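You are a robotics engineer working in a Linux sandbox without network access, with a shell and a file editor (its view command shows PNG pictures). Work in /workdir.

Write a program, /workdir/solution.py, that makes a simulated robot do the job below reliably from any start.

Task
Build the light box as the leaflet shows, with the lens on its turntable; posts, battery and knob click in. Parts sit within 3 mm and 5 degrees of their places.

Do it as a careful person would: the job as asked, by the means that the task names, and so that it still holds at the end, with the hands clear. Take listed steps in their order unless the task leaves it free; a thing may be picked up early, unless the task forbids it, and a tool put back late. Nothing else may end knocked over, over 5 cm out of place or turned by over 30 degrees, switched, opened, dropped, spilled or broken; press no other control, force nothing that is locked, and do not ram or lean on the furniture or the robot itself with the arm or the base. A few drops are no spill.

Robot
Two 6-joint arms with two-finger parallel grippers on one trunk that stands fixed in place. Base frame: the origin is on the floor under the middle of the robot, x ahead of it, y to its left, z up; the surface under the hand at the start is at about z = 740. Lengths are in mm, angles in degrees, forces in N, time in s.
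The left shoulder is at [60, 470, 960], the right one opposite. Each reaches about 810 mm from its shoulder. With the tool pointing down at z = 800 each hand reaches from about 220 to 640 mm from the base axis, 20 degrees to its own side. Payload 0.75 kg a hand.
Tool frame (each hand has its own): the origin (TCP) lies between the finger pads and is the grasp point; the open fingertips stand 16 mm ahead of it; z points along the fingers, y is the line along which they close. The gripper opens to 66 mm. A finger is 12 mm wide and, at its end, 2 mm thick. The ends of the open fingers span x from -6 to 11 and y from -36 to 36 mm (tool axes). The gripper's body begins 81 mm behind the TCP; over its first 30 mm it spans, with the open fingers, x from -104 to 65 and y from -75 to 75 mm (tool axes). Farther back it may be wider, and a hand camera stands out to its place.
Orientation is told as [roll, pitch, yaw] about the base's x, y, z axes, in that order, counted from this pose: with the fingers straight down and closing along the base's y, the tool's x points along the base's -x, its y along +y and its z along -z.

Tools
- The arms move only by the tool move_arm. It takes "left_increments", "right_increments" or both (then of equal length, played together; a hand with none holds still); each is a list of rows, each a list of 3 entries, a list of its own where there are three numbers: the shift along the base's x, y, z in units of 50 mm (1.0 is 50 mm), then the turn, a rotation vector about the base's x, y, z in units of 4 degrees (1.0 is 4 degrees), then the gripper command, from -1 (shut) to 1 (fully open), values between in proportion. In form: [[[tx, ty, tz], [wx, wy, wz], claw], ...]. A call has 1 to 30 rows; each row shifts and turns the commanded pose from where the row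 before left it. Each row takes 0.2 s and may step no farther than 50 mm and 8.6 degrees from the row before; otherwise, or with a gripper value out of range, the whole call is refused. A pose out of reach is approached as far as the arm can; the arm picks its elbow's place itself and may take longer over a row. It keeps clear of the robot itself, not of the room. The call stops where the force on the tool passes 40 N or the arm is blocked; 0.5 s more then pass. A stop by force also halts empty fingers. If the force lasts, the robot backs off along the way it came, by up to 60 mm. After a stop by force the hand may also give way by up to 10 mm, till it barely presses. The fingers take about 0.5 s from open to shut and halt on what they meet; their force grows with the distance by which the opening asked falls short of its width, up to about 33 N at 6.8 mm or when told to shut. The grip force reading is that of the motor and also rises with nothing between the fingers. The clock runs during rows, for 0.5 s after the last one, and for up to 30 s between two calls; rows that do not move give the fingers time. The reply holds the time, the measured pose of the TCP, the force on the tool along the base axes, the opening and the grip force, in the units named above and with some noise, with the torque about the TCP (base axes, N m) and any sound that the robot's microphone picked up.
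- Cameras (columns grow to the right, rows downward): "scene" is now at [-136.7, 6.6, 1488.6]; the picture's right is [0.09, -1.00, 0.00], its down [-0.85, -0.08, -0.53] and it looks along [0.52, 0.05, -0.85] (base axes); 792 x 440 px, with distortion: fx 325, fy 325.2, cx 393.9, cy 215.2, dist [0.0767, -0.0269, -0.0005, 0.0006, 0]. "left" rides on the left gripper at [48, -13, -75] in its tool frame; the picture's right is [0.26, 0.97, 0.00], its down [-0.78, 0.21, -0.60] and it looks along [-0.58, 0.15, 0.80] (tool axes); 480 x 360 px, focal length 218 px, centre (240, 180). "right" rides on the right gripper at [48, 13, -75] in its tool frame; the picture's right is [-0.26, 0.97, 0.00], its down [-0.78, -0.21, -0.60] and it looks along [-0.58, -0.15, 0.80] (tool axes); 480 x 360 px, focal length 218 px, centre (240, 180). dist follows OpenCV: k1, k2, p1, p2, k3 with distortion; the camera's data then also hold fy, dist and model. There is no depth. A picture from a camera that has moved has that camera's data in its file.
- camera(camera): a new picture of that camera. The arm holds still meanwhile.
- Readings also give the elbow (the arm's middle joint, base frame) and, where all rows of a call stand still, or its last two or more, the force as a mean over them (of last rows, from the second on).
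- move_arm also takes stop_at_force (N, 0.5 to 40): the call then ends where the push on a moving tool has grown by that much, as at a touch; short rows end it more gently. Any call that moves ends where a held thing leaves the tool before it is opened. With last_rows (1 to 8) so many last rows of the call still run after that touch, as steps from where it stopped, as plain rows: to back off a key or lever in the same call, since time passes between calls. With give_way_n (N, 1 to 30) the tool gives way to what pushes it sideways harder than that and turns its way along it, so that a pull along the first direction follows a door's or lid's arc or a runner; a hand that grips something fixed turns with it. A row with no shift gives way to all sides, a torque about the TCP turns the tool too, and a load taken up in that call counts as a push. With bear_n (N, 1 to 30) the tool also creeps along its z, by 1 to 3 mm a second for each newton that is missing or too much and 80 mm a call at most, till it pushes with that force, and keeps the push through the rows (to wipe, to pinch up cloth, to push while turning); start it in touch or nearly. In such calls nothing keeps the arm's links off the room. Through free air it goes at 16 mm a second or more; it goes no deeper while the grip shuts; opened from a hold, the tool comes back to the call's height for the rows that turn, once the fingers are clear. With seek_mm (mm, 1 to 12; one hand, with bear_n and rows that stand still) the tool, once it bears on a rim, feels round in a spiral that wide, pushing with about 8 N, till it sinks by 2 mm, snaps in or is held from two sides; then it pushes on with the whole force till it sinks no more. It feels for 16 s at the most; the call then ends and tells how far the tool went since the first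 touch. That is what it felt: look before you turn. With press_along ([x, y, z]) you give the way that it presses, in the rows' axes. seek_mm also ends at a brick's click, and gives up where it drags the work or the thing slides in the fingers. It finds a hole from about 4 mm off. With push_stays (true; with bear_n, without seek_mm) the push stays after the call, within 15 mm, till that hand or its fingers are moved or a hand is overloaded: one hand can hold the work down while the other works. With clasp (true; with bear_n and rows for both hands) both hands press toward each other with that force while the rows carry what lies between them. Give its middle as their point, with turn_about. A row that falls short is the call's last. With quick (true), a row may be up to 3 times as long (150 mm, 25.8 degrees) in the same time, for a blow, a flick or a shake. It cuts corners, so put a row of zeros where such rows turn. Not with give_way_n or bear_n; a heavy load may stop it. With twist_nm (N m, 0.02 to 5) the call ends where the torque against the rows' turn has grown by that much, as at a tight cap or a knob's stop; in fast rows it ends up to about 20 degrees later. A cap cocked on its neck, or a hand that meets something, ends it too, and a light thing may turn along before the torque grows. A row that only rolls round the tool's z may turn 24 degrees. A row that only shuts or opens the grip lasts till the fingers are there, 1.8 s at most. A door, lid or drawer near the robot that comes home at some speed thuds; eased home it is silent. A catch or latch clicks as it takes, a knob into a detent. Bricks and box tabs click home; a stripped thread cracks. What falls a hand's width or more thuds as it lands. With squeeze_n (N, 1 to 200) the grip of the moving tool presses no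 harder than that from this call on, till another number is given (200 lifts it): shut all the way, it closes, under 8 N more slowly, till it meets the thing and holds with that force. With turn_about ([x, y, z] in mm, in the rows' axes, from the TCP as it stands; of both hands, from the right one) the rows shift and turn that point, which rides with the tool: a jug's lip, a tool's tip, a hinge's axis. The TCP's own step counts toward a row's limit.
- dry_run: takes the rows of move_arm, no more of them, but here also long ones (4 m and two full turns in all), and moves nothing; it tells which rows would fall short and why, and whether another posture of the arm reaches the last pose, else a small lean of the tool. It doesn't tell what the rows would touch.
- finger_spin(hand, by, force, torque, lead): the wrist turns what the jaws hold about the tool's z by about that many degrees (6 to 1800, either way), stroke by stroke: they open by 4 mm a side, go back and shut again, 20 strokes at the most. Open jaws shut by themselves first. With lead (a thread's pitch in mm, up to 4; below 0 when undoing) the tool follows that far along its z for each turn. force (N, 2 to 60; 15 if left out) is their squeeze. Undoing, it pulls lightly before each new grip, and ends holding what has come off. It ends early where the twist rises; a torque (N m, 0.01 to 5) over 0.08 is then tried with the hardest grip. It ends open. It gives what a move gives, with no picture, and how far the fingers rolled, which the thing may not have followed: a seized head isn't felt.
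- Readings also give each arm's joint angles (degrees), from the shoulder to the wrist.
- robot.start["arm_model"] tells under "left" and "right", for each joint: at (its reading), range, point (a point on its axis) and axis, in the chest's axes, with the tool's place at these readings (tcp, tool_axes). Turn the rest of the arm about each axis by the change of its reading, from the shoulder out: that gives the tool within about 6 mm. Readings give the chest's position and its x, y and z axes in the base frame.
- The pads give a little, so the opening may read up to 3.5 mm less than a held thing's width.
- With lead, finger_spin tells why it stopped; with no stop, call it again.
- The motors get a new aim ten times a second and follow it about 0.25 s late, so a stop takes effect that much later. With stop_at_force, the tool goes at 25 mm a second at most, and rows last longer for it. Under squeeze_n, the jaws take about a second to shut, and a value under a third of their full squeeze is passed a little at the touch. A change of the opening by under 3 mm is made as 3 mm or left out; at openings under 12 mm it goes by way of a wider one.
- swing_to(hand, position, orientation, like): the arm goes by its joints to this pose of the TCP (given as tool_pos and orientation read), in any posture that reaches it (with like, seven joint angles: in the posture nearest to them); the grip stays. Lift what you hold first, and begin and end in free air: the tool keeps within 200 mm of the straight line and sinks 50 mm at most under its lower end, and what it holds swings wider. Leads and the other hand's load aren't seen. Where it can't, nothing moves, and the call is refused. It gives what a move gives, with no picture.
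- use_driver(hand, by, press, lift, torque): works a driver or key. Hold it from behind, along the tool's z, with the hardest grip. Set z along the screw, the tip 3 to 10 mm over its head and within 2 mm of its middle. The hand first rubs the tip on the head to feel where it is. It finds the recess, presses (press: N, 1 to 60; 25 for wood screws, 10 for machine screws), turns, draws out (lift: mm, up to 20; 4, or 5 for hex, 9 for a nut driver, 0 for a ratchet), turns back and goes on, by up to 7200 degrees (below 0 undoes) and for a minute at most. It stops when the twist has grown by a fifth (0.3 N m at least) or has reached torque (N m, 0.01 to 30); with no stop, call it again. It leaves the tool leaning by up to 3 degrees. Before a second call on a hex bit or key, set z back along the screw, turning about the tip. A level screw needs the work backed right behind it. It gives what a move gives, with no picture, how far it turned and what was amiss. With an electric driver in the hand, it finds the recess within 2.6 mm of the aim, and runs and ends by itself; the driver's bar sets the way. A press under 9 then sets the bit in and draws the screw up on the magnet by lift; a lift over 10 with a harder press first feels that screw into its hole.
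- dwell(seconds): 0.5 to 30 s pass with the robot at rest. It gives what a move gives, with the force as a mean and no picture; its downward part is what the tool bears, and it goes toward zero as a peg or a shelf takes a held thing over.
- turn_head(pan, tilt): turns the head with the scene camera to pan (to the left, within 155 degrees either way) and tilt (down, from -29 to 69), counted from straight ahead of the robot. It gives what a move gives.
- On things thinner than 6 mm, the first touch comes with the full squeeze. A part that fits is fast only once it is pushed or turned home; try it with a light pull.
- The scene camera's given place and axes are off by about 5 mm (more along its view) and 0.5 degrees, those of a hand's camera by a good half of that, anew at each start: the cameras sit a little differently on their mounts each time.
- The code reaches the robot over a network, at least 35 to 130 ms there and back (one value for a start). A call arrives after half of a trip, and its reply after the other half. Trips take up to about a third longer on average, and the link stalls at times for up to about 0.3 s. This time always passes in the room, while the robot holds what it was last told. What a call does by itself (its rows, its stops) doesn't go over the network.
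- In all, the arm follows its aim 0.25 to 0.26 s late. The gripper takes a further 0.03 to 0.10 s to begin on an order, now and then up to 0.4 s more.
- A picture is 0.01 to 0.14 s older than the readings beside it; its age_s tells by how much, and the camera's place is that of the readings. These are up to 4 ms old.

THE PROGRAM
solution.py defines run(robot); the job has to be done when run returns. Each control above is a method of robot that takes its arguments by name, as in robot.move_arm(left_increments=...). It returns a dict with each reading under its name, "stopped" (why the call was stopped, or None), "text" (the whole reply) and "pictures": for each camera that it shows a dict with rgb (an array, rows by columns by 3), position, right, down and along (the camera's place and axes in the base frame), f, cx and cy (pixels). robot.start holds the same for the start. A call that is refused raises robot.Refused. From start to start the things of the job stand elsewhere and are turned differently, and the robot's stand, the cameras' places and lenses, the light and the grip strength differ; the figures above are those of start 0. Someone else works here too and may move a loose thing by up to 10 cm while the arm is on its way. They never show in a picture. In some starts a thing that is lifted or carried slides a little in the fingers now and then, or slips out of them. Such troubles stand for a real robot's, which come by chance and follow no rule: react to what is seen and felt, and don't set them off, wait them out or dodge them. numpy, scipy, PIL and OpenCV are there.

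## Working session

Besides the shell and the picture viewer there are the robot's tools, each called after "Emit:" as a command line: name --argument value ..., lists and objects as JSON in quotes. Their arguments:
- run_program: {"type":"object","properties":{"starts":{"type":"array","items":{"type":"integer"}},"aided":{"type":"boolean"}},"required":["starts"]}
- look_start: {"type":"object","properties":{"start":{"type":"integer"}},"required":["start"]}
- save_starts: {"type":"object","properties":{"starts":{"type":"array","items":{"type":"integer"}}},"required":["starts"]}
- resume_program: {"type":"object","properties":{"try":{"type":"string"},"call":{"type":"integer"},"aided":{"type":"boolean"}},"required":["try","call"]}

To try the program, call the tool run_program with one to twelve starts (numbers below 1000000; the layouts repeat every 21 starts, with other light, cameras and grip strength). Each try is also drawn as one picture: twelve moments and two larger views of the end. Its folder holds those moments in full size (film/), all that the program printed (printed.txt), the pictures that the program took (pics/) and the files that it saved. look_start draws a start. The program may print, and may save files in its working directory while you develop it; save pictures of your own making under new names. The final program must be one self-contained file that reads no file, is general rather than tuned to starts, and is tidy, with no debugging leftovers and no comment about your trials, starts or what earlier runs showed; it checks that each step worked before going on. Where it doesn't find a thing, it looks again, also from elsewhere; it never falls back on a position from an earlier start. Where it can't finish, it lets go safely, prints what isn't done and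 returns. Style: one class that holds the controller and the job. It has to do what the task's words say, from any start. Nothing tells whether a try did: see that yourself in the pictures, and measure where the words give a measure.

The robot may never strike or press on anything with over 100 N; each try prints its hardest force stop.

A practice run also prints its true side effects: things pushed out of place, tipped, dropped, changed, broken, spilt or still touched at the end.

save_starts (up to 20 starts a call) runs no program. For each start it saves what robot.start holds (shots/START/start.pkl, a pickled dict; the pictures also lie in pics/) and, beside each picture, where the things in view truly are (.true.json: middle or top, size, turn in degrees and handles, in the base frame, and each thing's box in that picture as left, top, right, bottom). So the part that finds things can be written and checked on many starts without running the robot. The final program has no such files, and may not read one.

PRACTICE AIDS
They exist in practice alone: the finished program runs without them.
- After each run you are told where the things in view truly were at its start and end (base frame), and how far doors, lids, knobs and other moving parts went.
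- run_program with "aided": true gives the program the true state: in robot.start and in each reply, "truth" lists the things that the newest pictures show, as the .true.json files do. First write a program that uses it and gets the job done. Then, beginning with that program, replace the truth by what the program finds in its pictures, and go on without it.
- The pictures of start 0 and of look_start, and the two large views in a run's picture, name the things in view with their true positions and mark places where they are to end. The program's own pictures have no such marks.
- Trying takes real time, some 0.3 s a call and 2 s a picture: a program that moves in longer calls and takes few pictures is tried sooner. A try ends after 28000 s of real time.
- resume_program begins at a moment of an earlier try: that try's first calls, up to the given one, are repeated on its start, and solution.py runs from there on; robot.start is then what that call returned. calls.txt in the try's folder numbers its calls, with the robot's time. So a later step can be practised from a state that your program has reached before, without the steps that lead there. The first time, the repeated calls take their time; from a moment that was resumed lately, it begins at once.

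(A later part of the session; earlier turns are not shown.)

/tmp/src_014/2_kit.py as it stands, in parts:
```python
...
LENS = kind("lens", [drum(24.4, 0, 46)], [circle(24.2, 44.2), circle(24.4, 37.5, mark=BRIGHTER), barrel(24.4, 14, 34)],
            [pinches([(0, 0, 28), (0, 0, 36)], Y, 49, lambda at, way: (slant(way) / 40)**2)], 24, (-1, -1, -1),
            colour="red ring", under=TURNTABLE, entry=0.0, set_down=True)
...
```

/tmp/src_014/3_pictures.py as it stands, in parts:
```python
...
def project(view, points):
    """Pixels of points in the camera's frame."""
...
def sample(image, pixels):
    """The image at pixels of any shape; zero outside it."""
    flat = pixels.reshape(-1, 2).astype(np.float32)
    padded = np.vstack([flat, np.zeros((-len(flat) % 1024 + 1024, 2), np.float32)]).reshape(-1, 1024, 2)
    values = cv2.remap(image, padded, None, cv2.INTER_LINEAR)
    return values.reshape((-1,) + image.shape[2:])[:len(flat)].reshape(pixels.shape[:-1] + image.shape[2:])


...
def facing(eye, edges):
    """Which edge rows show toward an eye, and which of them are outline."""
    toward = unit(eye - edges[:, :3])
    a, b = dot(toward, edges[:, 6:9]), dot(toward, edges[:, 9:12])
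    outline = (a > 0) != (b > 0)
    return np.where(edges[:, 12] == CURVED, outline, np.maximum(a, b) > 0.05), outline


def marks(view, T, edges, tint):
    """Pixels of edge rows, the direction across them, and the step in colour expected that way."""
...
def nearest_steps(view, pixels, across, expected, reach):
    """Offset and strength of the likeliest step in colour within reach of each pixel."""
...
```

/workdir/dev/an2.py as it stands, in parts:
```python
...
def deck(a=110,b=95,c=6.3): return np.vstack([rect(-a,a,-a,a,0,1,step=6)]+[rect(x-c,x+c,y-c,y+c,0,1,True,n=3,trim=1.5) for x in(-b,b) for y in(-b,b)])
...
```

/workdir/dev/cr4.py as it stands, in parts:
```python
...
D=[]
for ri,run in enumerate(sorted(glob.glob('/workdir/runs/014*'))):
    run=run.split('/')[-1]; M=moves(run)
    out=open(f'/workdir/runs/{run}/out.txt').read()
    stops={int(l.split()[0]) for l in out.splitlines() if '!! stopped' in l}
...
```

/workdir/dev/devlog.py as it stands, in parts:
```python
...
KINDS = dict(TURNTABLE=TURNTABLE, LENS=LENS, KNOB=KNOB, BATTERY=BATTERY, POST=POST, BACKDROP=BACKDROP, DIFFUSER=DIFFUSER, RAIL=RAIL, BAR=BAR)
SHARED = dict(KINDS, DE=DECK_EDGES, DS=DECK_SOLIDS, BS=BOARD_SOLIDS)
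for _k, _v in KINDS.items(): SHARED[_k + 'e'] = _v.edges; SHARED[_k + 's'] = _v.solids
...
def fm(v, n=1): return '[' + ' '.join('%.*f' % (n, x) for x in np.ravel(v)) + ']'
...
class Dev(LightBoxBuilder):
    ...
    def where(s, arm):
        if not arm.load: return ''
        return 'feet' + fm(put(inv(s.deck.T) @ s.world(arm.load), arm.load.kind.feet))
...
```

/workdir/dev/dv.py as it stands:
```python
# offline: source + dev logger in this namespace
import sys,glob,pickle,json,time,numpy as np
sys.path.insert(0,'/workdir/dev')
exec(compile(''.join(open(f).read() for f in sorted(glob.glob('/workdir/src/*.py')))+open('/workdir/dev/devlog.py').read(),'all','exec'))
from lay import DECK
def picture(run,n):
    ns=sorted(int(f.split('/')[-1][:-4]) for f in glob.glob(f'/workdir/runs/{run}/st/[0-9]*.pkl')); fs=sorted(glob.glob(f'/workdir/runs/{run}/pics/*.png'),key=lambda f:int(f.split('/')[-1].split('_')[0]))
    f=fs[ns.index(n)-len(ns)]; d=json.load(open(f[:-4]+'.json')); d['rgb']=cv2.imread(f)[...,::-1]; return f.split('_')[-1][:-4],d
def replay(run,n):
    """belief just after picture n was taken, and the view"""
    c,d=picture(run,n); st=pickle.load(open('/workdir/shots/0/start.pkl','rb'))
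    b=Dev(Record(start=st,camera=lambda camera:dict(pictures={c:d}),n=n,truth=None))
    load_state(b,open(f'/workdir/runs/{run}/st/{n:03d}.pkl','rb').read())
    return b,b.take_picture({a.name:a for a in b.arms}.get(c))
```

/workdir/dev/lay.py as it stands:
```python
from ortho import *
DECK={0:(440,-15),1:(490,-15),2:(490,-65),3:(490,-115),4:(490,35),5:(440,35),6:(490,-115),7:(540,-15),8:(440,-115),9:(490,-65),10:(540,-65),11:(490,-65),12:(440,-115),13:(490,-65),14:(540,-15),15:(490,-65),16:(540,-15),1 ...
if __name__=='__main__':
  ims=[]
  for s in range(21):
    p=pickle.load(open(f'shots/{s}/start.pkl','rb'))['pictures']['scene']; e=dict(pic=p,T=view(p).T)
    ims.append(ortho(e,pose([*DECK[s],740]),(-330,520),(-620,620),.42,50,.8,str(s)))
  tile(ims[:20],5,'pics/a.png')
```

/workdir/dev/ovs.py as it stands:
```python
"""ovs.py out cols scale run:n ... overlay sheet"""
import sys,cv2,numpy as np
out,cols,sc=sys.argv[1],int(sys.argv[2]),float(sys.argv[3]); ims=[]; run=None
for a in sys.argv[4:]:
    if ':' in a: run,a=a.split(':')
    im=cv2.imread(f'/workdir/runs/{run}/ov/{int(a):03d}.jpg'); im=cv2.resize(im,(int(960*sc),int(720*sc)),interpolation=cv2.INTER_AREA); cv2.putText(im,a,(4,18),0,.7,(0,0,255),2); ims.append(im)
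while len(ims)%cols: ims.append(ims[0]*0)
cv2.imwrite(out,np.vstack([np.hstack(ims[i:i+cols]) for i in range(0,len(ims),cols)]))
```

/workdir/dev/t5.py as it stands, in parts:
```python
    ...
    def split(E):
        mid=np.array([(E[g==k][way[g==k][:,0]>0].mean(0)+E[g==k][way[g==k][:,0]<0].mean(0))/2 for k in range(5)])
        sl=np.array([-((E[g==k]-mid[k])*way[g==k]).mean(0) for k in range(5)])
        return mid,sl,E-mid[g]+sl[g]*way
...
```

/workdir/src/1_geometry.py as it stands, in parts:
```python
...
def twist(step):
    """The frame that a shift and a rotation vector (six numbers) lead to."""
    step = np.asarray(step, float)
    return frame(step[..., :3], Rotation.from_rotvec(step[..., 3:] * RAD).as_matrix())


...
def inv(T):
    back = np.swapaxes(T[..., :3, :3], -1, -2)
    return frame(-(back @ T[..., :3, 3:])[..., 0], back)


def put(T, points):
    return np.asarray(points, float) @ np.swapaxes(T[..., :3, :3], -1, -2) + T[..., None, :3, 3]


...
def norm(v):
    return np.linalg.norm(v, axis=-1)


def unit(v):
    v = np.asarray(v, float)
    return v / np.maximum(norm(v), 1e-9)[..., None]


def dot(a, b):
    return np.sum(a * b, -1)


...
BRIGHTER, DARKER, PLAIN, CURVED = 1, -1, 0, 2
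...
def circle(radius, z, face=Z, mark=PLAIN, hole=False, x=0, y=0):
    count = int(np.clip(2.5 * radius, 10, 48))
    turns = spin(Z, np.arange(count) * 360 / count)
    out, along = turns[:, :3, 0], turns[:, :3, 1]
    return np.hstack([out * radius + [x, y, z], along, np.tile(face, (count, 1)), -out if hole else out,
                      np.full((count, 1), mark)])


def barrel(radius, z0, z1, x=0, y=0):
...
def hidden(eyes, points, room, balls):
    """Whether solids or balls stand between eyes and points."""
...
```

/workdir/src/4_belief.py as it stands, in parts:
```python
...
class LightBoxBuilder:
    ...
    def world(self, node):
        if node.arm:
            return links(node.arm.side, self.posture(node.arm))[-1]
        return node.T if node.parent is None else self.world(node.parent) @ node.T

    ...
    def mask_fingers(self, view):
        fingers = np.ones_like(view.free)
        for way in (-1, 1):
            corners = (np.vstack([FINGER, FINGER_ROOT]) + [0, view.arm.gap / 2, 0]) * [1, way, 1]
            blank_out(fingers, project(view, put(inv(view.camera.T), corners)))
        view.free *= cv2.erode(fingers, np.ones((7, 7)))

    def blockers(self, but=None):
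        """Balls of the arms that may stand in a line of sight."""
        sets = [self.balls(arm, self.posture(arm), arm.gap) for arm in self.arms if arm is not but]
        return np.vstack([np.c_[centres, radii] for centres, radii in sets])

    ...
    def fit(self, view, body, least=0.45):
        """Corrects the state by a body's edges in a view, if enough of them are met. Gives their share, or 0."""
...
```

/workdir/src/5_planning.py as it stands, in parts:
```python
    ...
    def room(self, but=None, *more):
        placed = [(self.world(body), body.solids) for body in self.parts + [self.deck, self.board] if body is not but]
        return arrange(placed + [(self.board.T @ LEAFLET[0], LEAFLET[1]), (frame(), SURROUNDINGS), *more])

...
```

View /tmp/v.png

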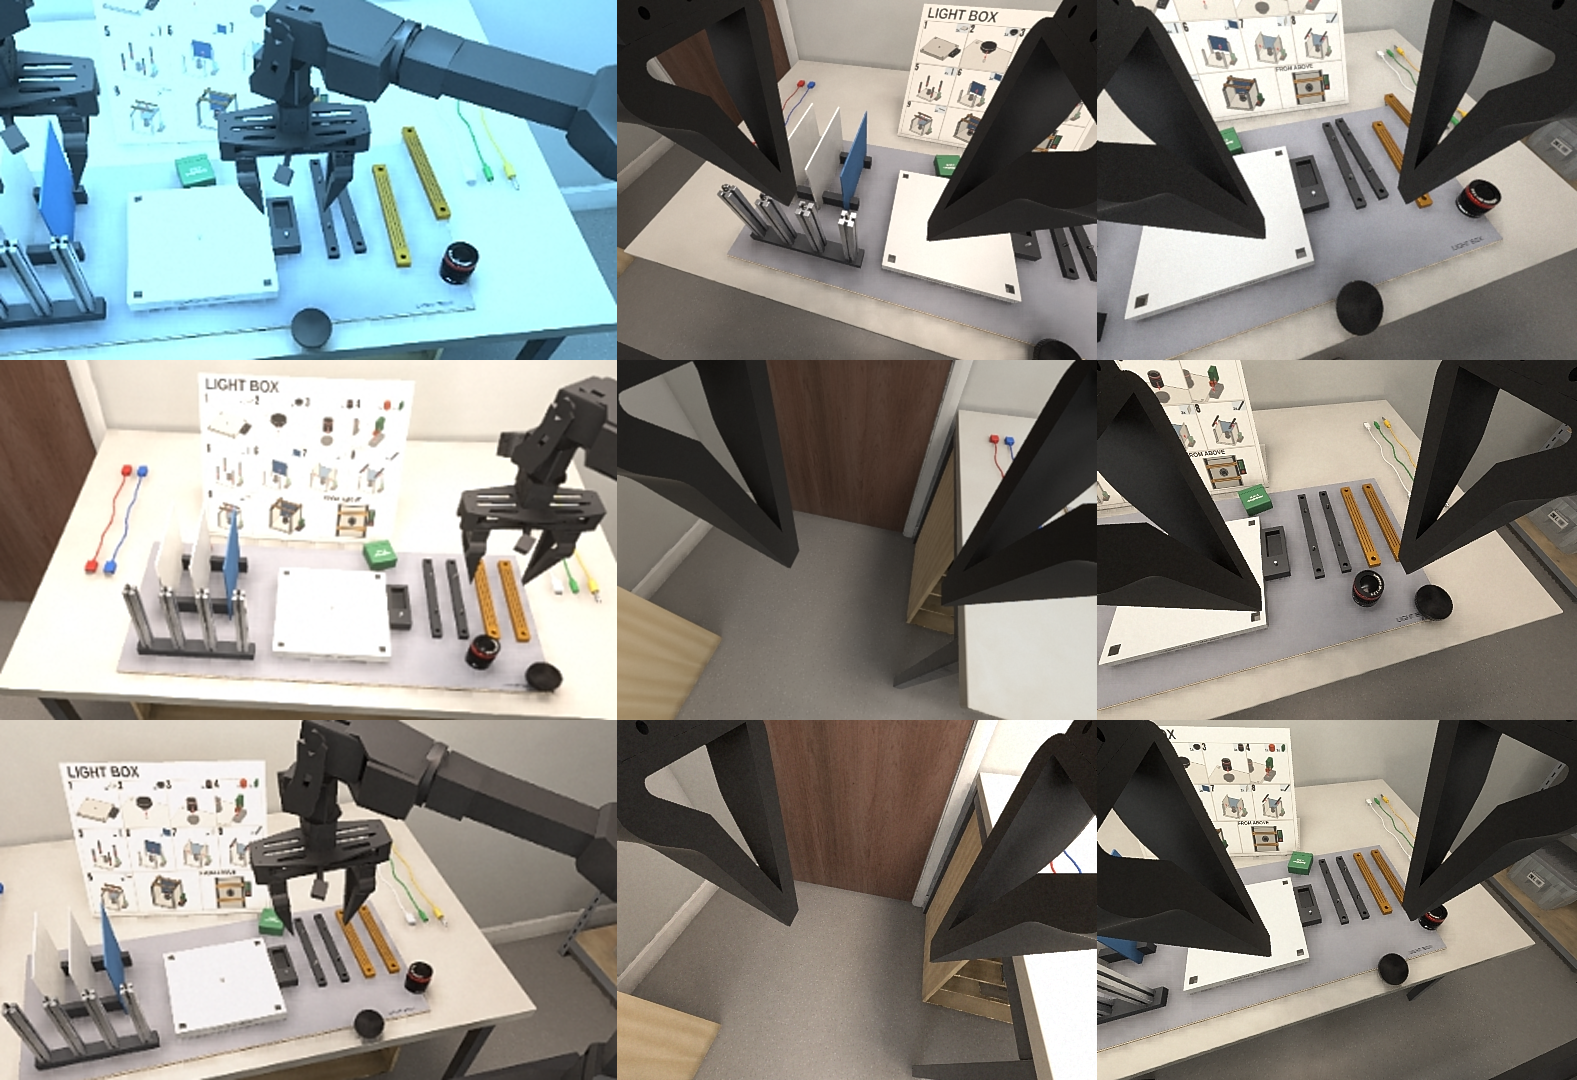

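```bash
cd /workdir; for r in 1 9 20 7; do echo "--- $r"; a=$(grep -n "===== 1 lens" runs/014_start$r/out.txt | head -1 | cut -d: -f1); [ -n "$a" ] && tail -n +$a runs/014_start$r/out.txt | awk '/> insert/{f=1} f{print} /MEASURED/{exit}' | sed -E 's/ +/ /g; s/ err\[[^]]*\] t[0-9]+$//; s/-0\.0\b/0/g; s/\b0\.0\b/0/g' | grep -v "way\|gap [lr]" | cut -c1-140; done 2>&1 | head -64
```

```text
--- 1
 60 123 > insert right
 62 128 fit right deck n68 met0.85 chi1 [-0.3 0 -0.6 0 -0.1 0] sd[0.22 0.22 0.11 0.14 0.12 0.08] 
 62 128 fit right lens n40 met0.63 chi1 [0 -0.2 0.1 -0.2 0.4 0] sd[0.36 0.55 1.21 1.11 0.78 0.83]
 62 128 uncertainty 0.65
 64 130 fit left deck n184 met1.00 chi4 [0.3 0.7 0.2 0 0 0] sd[0.11 0.15 0.16 0.05 0.07 0.06] 
 64 130 fit left turntable n78 met0.88 chi0 [0 0 0 0 0.1 0.1] sd[0.23 0.23 0.19 0.41 0.35 1.37]
 64 130 fit left lens n48 met0.79 chi1 [0.2 -0.5 0.9 -0.9 -0.6 0] sd[0.42 0.41 0.23 0.46 0.34 0.83]
 64 130 uncertainty 0.46
 65 132 slide right [491.3 -13.6 847.0] short [-1.5 0 -0.8] F [-7 -6 -2] gap 47.8 feet[1.6 0 35.8]
 66 132 fit left deck n184 met0.99 chi1 [0 -0.2 -0.1 0 0 0] sd[0.10 0.13 0.12 0.04 0.06 0.05] 
 66 132 fit left lens n48 met0.77 chi0 [0 -0.2 0 -0.2 0 0] sd[0.44 0.37 0.23 0.41 0.34 0.83]
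 67 133 creep right err [0.5 -0.3 -2.2] F [1 1 0] feet[0.5 -0.3 27.3]
 68 134 creep right err [1.1 -0.8 0.8] F [-0 0 -0] feet[1.1 -0.8 25.3]
 71 138 slide right [485.1 -22.3 880.3] short [0.1 -0.3 -5.4] F [6 7 -1] gap 64.8 
 72 138 fit left deck n185 met1.00 chi1 [0 -0.1 -0.1 0 0 0] sd[0.10 0.12 0.11 0.04 0.06 0.04] 
 72 138 fit left lens n64 met0.83 chi1 [-0.2 -0.9 -1.3 0.1 0.3 0] sd[1.15 0.52 0.85 0.56 0.86 1.49]
 73 138 fit right deck n120 met0.99 chi1 [0 0.1 0.3 0 0 0] sd[0.17 0.15 0.14 0.10 0.08 0.07] 
 73 138 fit right lens n59 met0.53 chi0 [0.1 0 0.4 0.1 0.5 0] sd[0.41 0.45 0.26 0.50 0.50 1.49]
 73 138 MEASURED lens [2.1 -1.6 0.7] sure True clicked False
--- 9
 66 125 > insert right
 68 129 fit right deck n94 met0.90 chi1 [-0.4 -0.2 -0.5 0 0 0] sd[0.19 0.20 0.12 0.10 0.11 0.07] 
 68 129 fit right lens n46 met0.72 chi1 [-0.8 -0.3 -0.3 -0.3 1.2 -0.1] sd[0.44 0.22 0.96 0.33 0.83 0.81]
 68 129 uncertainty 0.48
 70 136 fit left deck n126 met0.98 chi1 [0.2 0 0.3 -0.1 0 -0.1] sd[0.22 0.22 0.17 0.08 0.07 0.10] 
 70 136 fit left turntable n85 met0.84 chi1 [0 -0.1 0.2 -0.1 -0.2 0] sd[0.24 0.24 0.17 0.28 0.29 1.39]
 70 136 fit left lens n47 met0.72 chi4 [-0.3 0 -1.9 0 1.1 0] sd[0.46 0.27 0.33 0.32 0.61 0.80]
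 70 136 uncertainty 0.43
 71 137 slide right [490.8 -59.3 850.7] short [-2.8 1.9 0.2] F [10 7 -3] gap 47.4 feet[2.8 -1.8 34.8]
 72 137 fit left deck n126 met1.00 chi0 [0 0 0 0 0 0] sd[0.16 0.15 0.12 0.06 0.05 0.08] 
 72 137 fit left lens n47 met0.85 BOLD(0.70) chi0 [2.0 0.3 1.2 1.3 -4.0 -0.2] sd[1.73 1.02 0.98 0.95 2.04 2.05]
 73 139 creep right err [-6.3 -3.8 -2.4] F [1 1 -0] feet[-6.3 -3.8 27.1]
 74 140 creep right err [-2.9 -2.9 -3.7] F [-2 -0 2] feet[-3.0 -2.9 25.8]
 75 141 creep right err [-1.9 -2.3 -3.9] F [-1 -1 3] feet[-1.9 -2.3 25.6]
 76 142 creep right err [-2.6 -3.3 -3.7] F [-4 -4 2] feet[-2.7 -3.2 25.8]
 77 143 creep right err [-0.5 -1.1 0.9] F [2 1 6] feet[-0.5 -1.1 25.4]
 80 147 slide right [483.6 -65.2 884.3] short [-3.5 -2.6 -6.5] F [3 2 -2] gap 65.3 
 81 147 fit left deck n125 met1.00 chi2 [-0.2 0 -0.1 0 0 0] sd[0.14 0.16 0.10 0.05 0.05 0.07] 
 81 147 fit left lens n63 met0.75 chi1 [0 -0.6 0.2 -0.8 0.6 0] sd[0.91 0.59 0.53 0.56 0.79 1.43]
 82 147 fit right deck n117 met0.91 chi1 [0.4 0.2 -0.1 0 0 0] sd[0.16 0.16 0.15 0.08 0.10 0.06] 
 82 147 fit right lens n56 met0.55 chi1 [0 0 -0.4 0.4 0.6 0.3] sd[0.44 0.30 0.36 0.44 0.65 1.31]
 82 147 MEASURED lens [2.1 -0.9 2.0] sure True clicked False
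--- 20
 189 277 > insert right
 192 286 fit right deck n97 met0.87 chi3 [1.3 0.1 0.1 -0.1 -0.1 0.1] sd[0.27 0.16 0.14 0.09 0.10 0.08] 
 192 286 fit right lens n46 met0.82 chi0 [-0.8 0.2 -0.3 0.4 1.2 -0.1] sd[0.57 0.33 1.40 0.58 1.06 1.93]
 192 286 uncertainty 0.67
 194 292 fit left deck n155 met0.88 chi2 [-0.4 0.3 0.6 -0.1 0 0.1] sd[0.13 0.22 0.26 0.10 0.11 0.09] 
 194 292 fit left turntable n45 met0.79 chi0 [-0.2 0.1 -0.2 0 0.4 0] sd[0.35 0.33 0.34 0.84 0.71 1.48]
 194 292 fit left lens n54 met0.33 REJECT chi1 [0.6 -0.2 1.2 -0.4 -1.0 0.2] sd[0.45 0.46 0.43 0.48 0.55 1.93]
 194 292 uncertainty 0.69
 196 297 fit left deck n125 met1.00 chi0 [0.2 -0.1 0.2 0 0 0] sd[0.21 0.21 0.16 0.08 0.08 0.10] 
 196 297 fit left turntable n85 met0.84 chi1 [0.3 -0.1 0 0.3 -0.1 -0.3] sd[0.22 0.27 0.18 0.39 0.44 1.42]
 196 297 fit left lens n50 met0.71 chi13 [0.7 -0.3 4.9 -1.2 -2.5 1.4] sd[0.58 0.45 0.37 0.46 0.74 1.82]
 196 297 uncertainty 0.62
 197 298 slide right [489.4 -164.2 852.9] short [-0.6 1.4 0.8] F [-6 -6 -1] gap 47.5 feet[0.5 -1.4 34.2]
 198 298 fit left deck n124 met1.00 chi0 [0 -0.1 0 0 0 0] sd[0.16 0.15 0.12 0.06 0.06 0.07] 
 198 298 fit left lens n51 met0.63 chi0 [0.1 -0.1 0.2 -0.1 -0.1 -0.1] sd[0.57 0.46 0.34 0.45 0.69 1.80]
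 199 299 creep right err [-0.6 -0.5 -1.9] F [-1 -1 -0] feet[-0.6 -0.5 27.6]
 200 301 creep right err [0.3 0 0.2] F [-0 -1 0] feet[0.3 0 24.7]
 203 304 slide right [487.6 -165.6 889.2] short [-1.4 -0.6 -2.9] F [-0 1 -3] gap 64.6 
 204 304 fit left deck n124 met1.00 chi0 [0 0 0 0 0 0] sd[0.14 0.15 0.10 0.05 0.05 0.07] 
 204 304 fit left lens n63 met0.75 chi2 [1.5 -0.6 -0.6 0 0.4 -0.5] sd[0.98 0.86 0.50 0.68 0.68 1.45]
```

```bash
cd /workdir; cat dev/crop2.py; cat > dev/crop3.py <<'E'
# crop3.py out half run:n,n,.. ... : raw crop + overlay crop round the last green/red dots
import sys,cv2,glob,numpy as np
out,half=sys.argv[1],int(sys.argv[2]); tiles=[]
for a in sys.argv[3:]:
    run,ns=a.split(':')
    for item in ns.split(','):
        n,x,y=map(int,item.split('@')[0:1]+item.split('@')[1].split('x'))
        N=sorted(int(f.split('/')[-1][:-4]) for f in glob.glob(f'/workdir/runs/{run}/st/[0-9]*.pkl')); fs=sorted(glob.glob(f'/workdir/runs/{run}/pics/*.png'),key=lambda f:int(f.split('/')[-1].split('_')[0]))
        f=fs[N.index(n)-len(N)]; raw=cv2.imread(f); raw=raw if 'scene' in f else raw[::-1,::-1]
        raw=cv2.resize((255*(raw/255)**.55).astype(np.uint8),None,fx=2,fy=2,interpolation=cv2.INTER_CUBIC); ov=cv2.imread(f'/workdir/runs/{run}/ov/{n:03d}.jpg')
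        tiles.append(np.vstack([cv2.resize(cv2.getRectSubPix(im,(2*half,2*half),(x,y)),(380,380),interpolation=cv2.INTER_CUBIC) for im in(raw,ov)]))
cv2.imwrite(out,np.hstack(tiles))
E
python3 dev/ovs.py /tmp/v.png 3 0.5 014_start1:64 72 73 014_start9:70 72 82
```

```text
"""crop2.py out run zoom cols name:n ... : gamma-brightened crops about a part with its believed edges"""
from dv import *
out,run,size,cols=sys.argv[1:5]; size=int(size); cols=int(cols); ims=[]
for a in sys.argv[5:]:
    name,n=a.split(':')[:2]; r=a.split(':')[2] if a.count(':')>1 else run
    b,v=replay(r,int(n)); v.dots=[]
    if v.arm: b.mask_fingers(v)
    ps=[p for p in b.parts if p.name.startswith(name)]; eye=b.world(v.camera)
    p=min(ps,key=lambda p:norm(put(b.world(p),[p.kind.middle])[0]-put(eye,[[0,0,120]])[0]))
    k=getattr(sys.modules['dv'],'KINDS'); p.edges=p.kind.edges
    b.fit(v,b.deck); b.fit(v,p,0)
    T=inv(b.world(v.camera))@b.world(p); e=b.edges_in_view(v,p,T); px=project(v,put(T,skin(p.solids[:1],10))); c=(px.min(0)+px.max(0))/2; half=int(np.ptp(px,axis=0).max()*.62)+3; c=c.round()
    raw=picture(r,int(n))[1]['rgb']
    im=cv2.getRectSubPix(np.ascontiguousarray(raw[...,::-1]),(2*half+1,2*half+1),tuple(map(float,c))); z=size/(2*half+1); im=cv2.resize((255*(im/255)**.55).astype(np.uint8),(size,size),interpolation=cv2.INTER_CUBIC)
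    for q in project(v,put(T,e[:,:3])): cv2.circle(im,tuple(((q-c+half+.5)*z-.5).round().astype(int).tolist()),1,(0,255,0),-1)
    if v.arm: im=np.ascontiguousarray(im[::-1,::-1])
    cv2.putText(im,n,(3,14),0,.5,(0,0,255),1); ims.append(im)
while len(ims)%cols: ims.append(ims[0]*0)
cv2.imwrite(out,np.vstack([np.hstack(ims[i:i+cols]) for i in range(0,len(ims),cols)]))
```

```bash
cd /workdir/dev; export OMP_NUM_THREADS=1; mkdir -p /tmp/old && sed 's#/workdir/src/#/tmp/src_014/#; s#/workdir/dev/devlog.py#/tmp/old/devlog.py#' dv.py > /tmp/old/dv.py && sed 's/, BS=BOARD_SOLIDS//' devlog.py > /tmp/old/devlog.py && cp crop2.py /tmp/old/ && cd /tmp/old && python3 crop2.py /tmp/v.png 014_start1 380 4 lens:62 lens:64 lens:72 lens:73 lens:70:014_start9 lens:72:014_start9 lens:81:014_start9 lens:82:014_start9 >/dev/null; ls -la /tmp/v.png
```

```text
-rw-r--r-- 1 agent agent 1526441 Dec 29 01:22 /tmp/v.png
```

View /tmp/v.png

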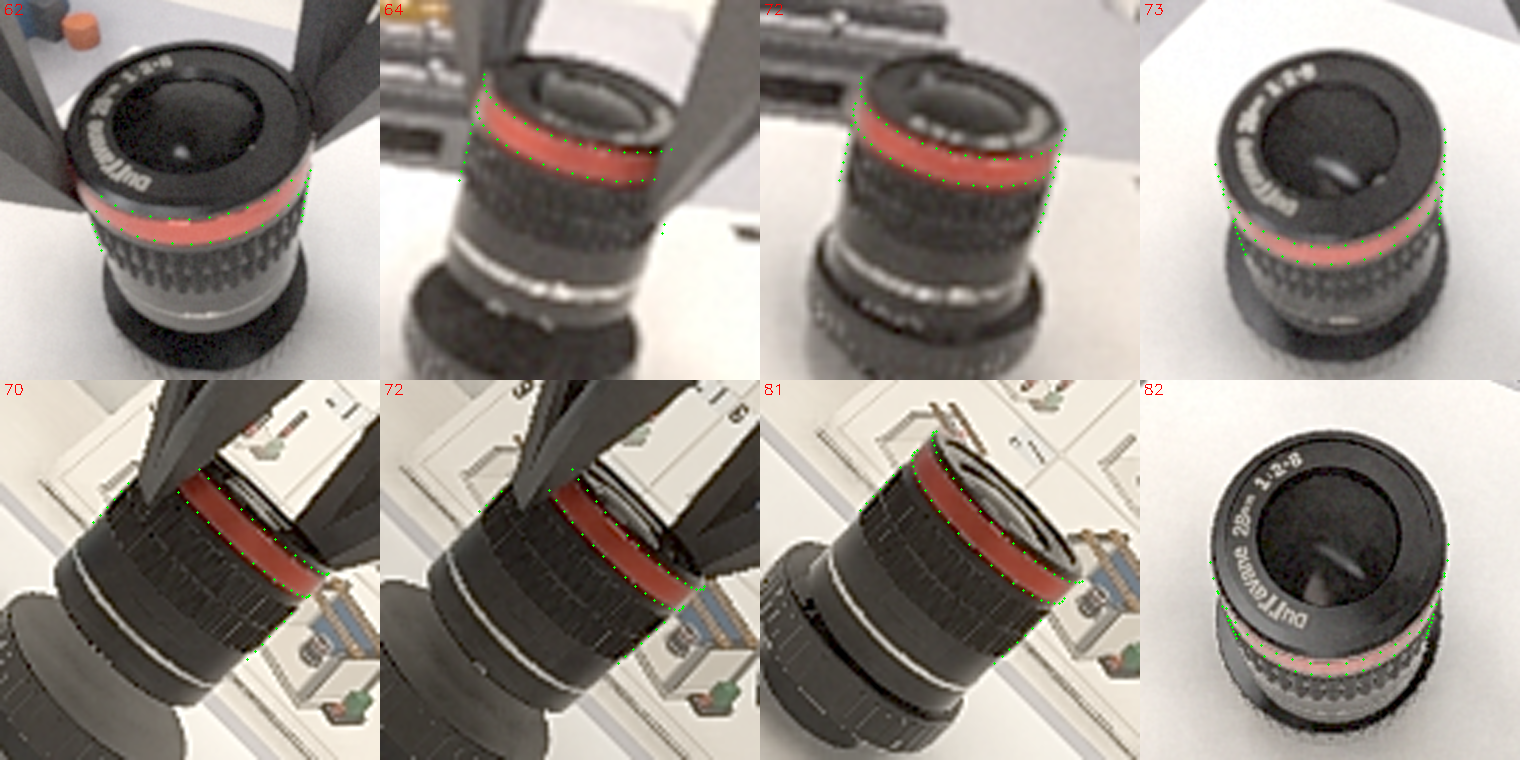

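```bash
cd /tmp/old; export OMP_NUM_THREADS=1; cat > lens.py <<'E'
from dv import *
import dv
from scipy.optimize import least_squares
dv.log=lambda *a:None
V=[]
for run in sorted(glob.glob('/workdir/runs/014*')):
    run=run.split('/')[-1]
    for l in open(f'/workdir/runs/{run}/out.txt'):
        w=l.split()
        if len(w)>4 and w[2]=='fit' and w[4]=='lens' and 'REJECT' not in l and 'UNSEEN' not in l and (run,int(w[0])) not in [v[:2] for v in V]:
            b,v=replay(run,int(w[0])); v.dots=[]; b.mask_fingers(v); ps=[p for p in b.parts if p.kind is LENS]
            if not ps: continue
            p=ps[0]; b.fit(v,b.deck)
            if not b.fit(v,p): continue
            V.append((run,int(w[0]),b,v,p,inv(b.world(v.camera))@b.world(p)))
print(len(V))
def feats(P):
    return [circle(P[0],P[1]),circle(P[2],P[3],-Z*0+Z,DARKER),circle(P[4],P[5],mark=BRIGHTER),barrel(P[6],22,34),barrel(P[7],8,19),circle(P[8],P[9],-Z),barrel(P[10],38.5,43.5)]
P=np.array([24.2,46,24.4,44.2,24.4,37.5,24,22.6,22.3,0.5,24.4]); P0=P.copy()
Ts=[v[5] for v in V]
for it,reach in enumerate((3,2,2,2)):
    obs=[]
    for (run,n,b,v,p,_),T in zip(V,Ts):
        F=feats(P); E=np.vstack(F); idx=np.arange(len(E)); grp=np.repeat(np.arange(len(F)),[len(f) for f in F])
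        eye=inv(T)[:3,3]; ok=facing(eye,E)[0]
        near=dot(unit(eye-E[:,:3]),E[:,9:12])
        ok&=np.where(np.isin(grp,(1,2)),near>.25,True)&np.where(grp==0,near<0,True)
        pts=put(T,E[:,:3]); ok&=sample(v.free,project(v,pts))>.99
        W=b.world(v.camera); ok&=~hidden(W[:3,3],put(W,pts),b.room(p),b.blockers(v.arm))
        px,ac,ex=marks(v,T,E[ok],LENS.tint); ex[np.isin(grp[ok],(1,2))]=(E[ok,12:]*unit([1,.1,.1]))[np.isin(grp[ok],(1,2))]
        off,st=nearest_steps(v,px,ac,ex,reach); g=st>5
        obs.append((idx[ok][g],(px+off[:,None]*ac)[g],ac[g],grp[ok][g],np.bincount(grp[ok],minlength=7)))
    def res(x):
        E=np.vstack([f for f in feats(x[:11])]) ; 
        if len(E)!=len(np.vstack(feats(P))): return np.ones(len(r0))*9
        r=[dot(project(v[3],put(T@twist(x[11+6*i:17+6*i]),E[o[0],:3]))-o[1],o[2]) for i,(v,T,o) in enumerate(zip(V,Ts,obs))]
        return np.concatenate(r+[(x[:11]-P0)*[.3,3,.3,.3,.3,.3,.3,.3,.3,.3,.3],(x[11:].reshape(-1,6)*[.5,.5,.5,.5,.5,5]).ravel()])
    x=np.r_[P,np.zeros(6*len(V))]; r0=res(x)
    x=least_squares(res,x,loss='cauchy',f_scale=.4,max_nfev=12).x; P=x[:11]; Ts=[T@twist(x[11+6*i:17+6*i]) for i,T in enumerate(Ts)]
    r=res(x)[:sum(len(o[0]) for o in obs)]; g=np.concatenate([o[3] for o in obs]); tot=sum(o[4] for o in obs)
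    print(fm(P,2),'met',fm([(np.abs(r[g==k])<.8).sum()/tot[k] for k in range(7)],2),tot)
for (run,n,b,v,p,T0),T in zip(V,Ts):
    if p.parent is b.deck and norm(p.T[:2,3])<9: print(run,n,fm(put(inv(b.deck.T)@b.world(v.camera)@T,[[0,0,23]])),fm(put(p.T,[[0,0,23]])))
E
python3 lens.py
```

```text
62
[23.58 45.05 23.76 43.91 24.43 37.92 24.37 23.47 21.58 -0.22 23.75] met [0.70 0.79 0.82 0.82 0.52 0.27 0.83] [1491  823  822  455  496 1123  283]
[23.51 45.06 23.49 43.90 24.20 37.93 24.33 23.64 21.28 -0.44 23.63] met [0.79 0.86 0.85 0.87 0.66 0.29 0.82] [1494  828  814  454  496 1121  282]
[23.44 45.23 23.39 44.10 24.10 38.14 24.28 23.64 21.18 -0.22 23.54] met [0.84 0.91 0.85 0.86 0.66 0.32 0.80] [1494  825  813  458  496 1121  282]
[23.41 45.30 23.36 44.26 24.08 38.31 24.24 23.64 21.13 -0.07 23.49] met [0.87 0.93 0.89 0.88 0.67 0.35 0.80] [1491  825  815  458  496 1120  282]
014_start1 72 [1.6 -1.8 46.0] [1.9 -0.9 47.0]
014_start1 73 [1.4 -1.0 47.9] [2.0 -0.6 47.3]
014_start1 165 [0.7 1.0 45.7] [1.3 -0.3 47.6]
014_start1 168 [0.9 -1.8 45.5] [1.3 -0.5 47.9]
014_start1 170 [0.6 1.1 45.7] [1.1 -0.4 47.6]
014_start1 172 [0.9 -1.2 45.8] [1.1 -0.5 47.8]
014_start20 204 [2.6 1.0 47.0] [2.2 0.8 46.9]
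014_start20 205 [1.3 0.4 49.7] [2.2 0.4 46.7]
014_start20 304 [2.1 -0.2 45.6] [2.2 -0.3 47.2]
014_start20 306 [1.5 1.2 46.8] [2.0 0.1 48.1]
014_start20 308 [2.3 0.5 46.2] [2.0 0.1 48.2]
014_start20 310 [1.9 0.3 47.5] [1.9 0.2 48.5]
014_start7 89 [-0.9 1.5 47.6] [0.9 1.6 47.9]
014_start7 90 [0.4 0.9 48.3] [1.0 1.5 47.9]
014_start7 221 [1.2 1.3 47.9] [1.6 1.8 48.1]
014_start7 223 [1.4 3.0 48.3] [1.8 2.1 47.8]
014_start7 225 [1.5 1.4 47.7] [1.9 2.3 47.7]
014_start7 227 [2.2 1.9 47.5] [2.0 2.3 47.8]
014_start7 229 [1.1 3.4 48.4] [1.6 2.4 48.2]
014_start9 81 [-3.7 -2.1 47.7] [-1.3 -2.0 48.5]
014_start9 82 [-1.8 -2.2 49.4] [-0.8 -1.9 48.1]
014_start9 197 [-2.4 2.4 48.7] [-1.8 2.2 49.5]
014_start9 200 [-3.1 4.2 48.1] [-1.3 3.5 47.9]
014_start9 202 [-2.5 4.3 48.2] [-1.3 3.8 47.6]
014_start9 206 [-2.7 3.1 49.1] [-1.7 3.9 47.6]
014_start9 227 [0.7 0.0 47.9] [0.9 -0.6 48.0]
014_start9 228 [0.1 -2.2 49.4] [0.8 -1.4 47.7]
014_start9 231 [0.2 -1.4 48.0] [0.6 -1.3 47.7]
014_start9 233 [1.1 -1.6 47.5] [0.6 -1.4 47.9]
```

```bash
cd /workdir; ls; wc -l src/*.py; cat build.sh
```

```text
build.sh
dev
lg.sh
pics
runs
sheet.py
shots
solution.py
src
start0
tab.py
truths.txt
  327 src/1_geometry.py
  150 src/2_kit.py
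  130 src/3_pictures.py
  312 src/4_belief.py
  272 src/5_planning.py
  145 src/6_moving.py
  517 src/7_job.py
 1853 total
#!/bin/bash
# build.sh            -> final;  build.sh dev [stop_at] [state.pkl]
cd /workdir; cat src/*.py > solution.py
if [ "$1" = dev ]; then cat dev/devlog.py >> solution.py; echo "STOP_AT = ${2:-99}" >> solution.py
  if [ -n "$3" ]; then n=$(basename $3 .pkl); n=${n##*_}; echo "RESUME = (int('$n'), '$(base64 -w0 $3)')" >> solution.py; echo resume at call $n; fi
fi
[ -n "$EXTRA" ] && cat $EXTRA >> solution.py
python3 -c "import runpy; runpy.run_path('solution.py')" && wc -l solution.py
```

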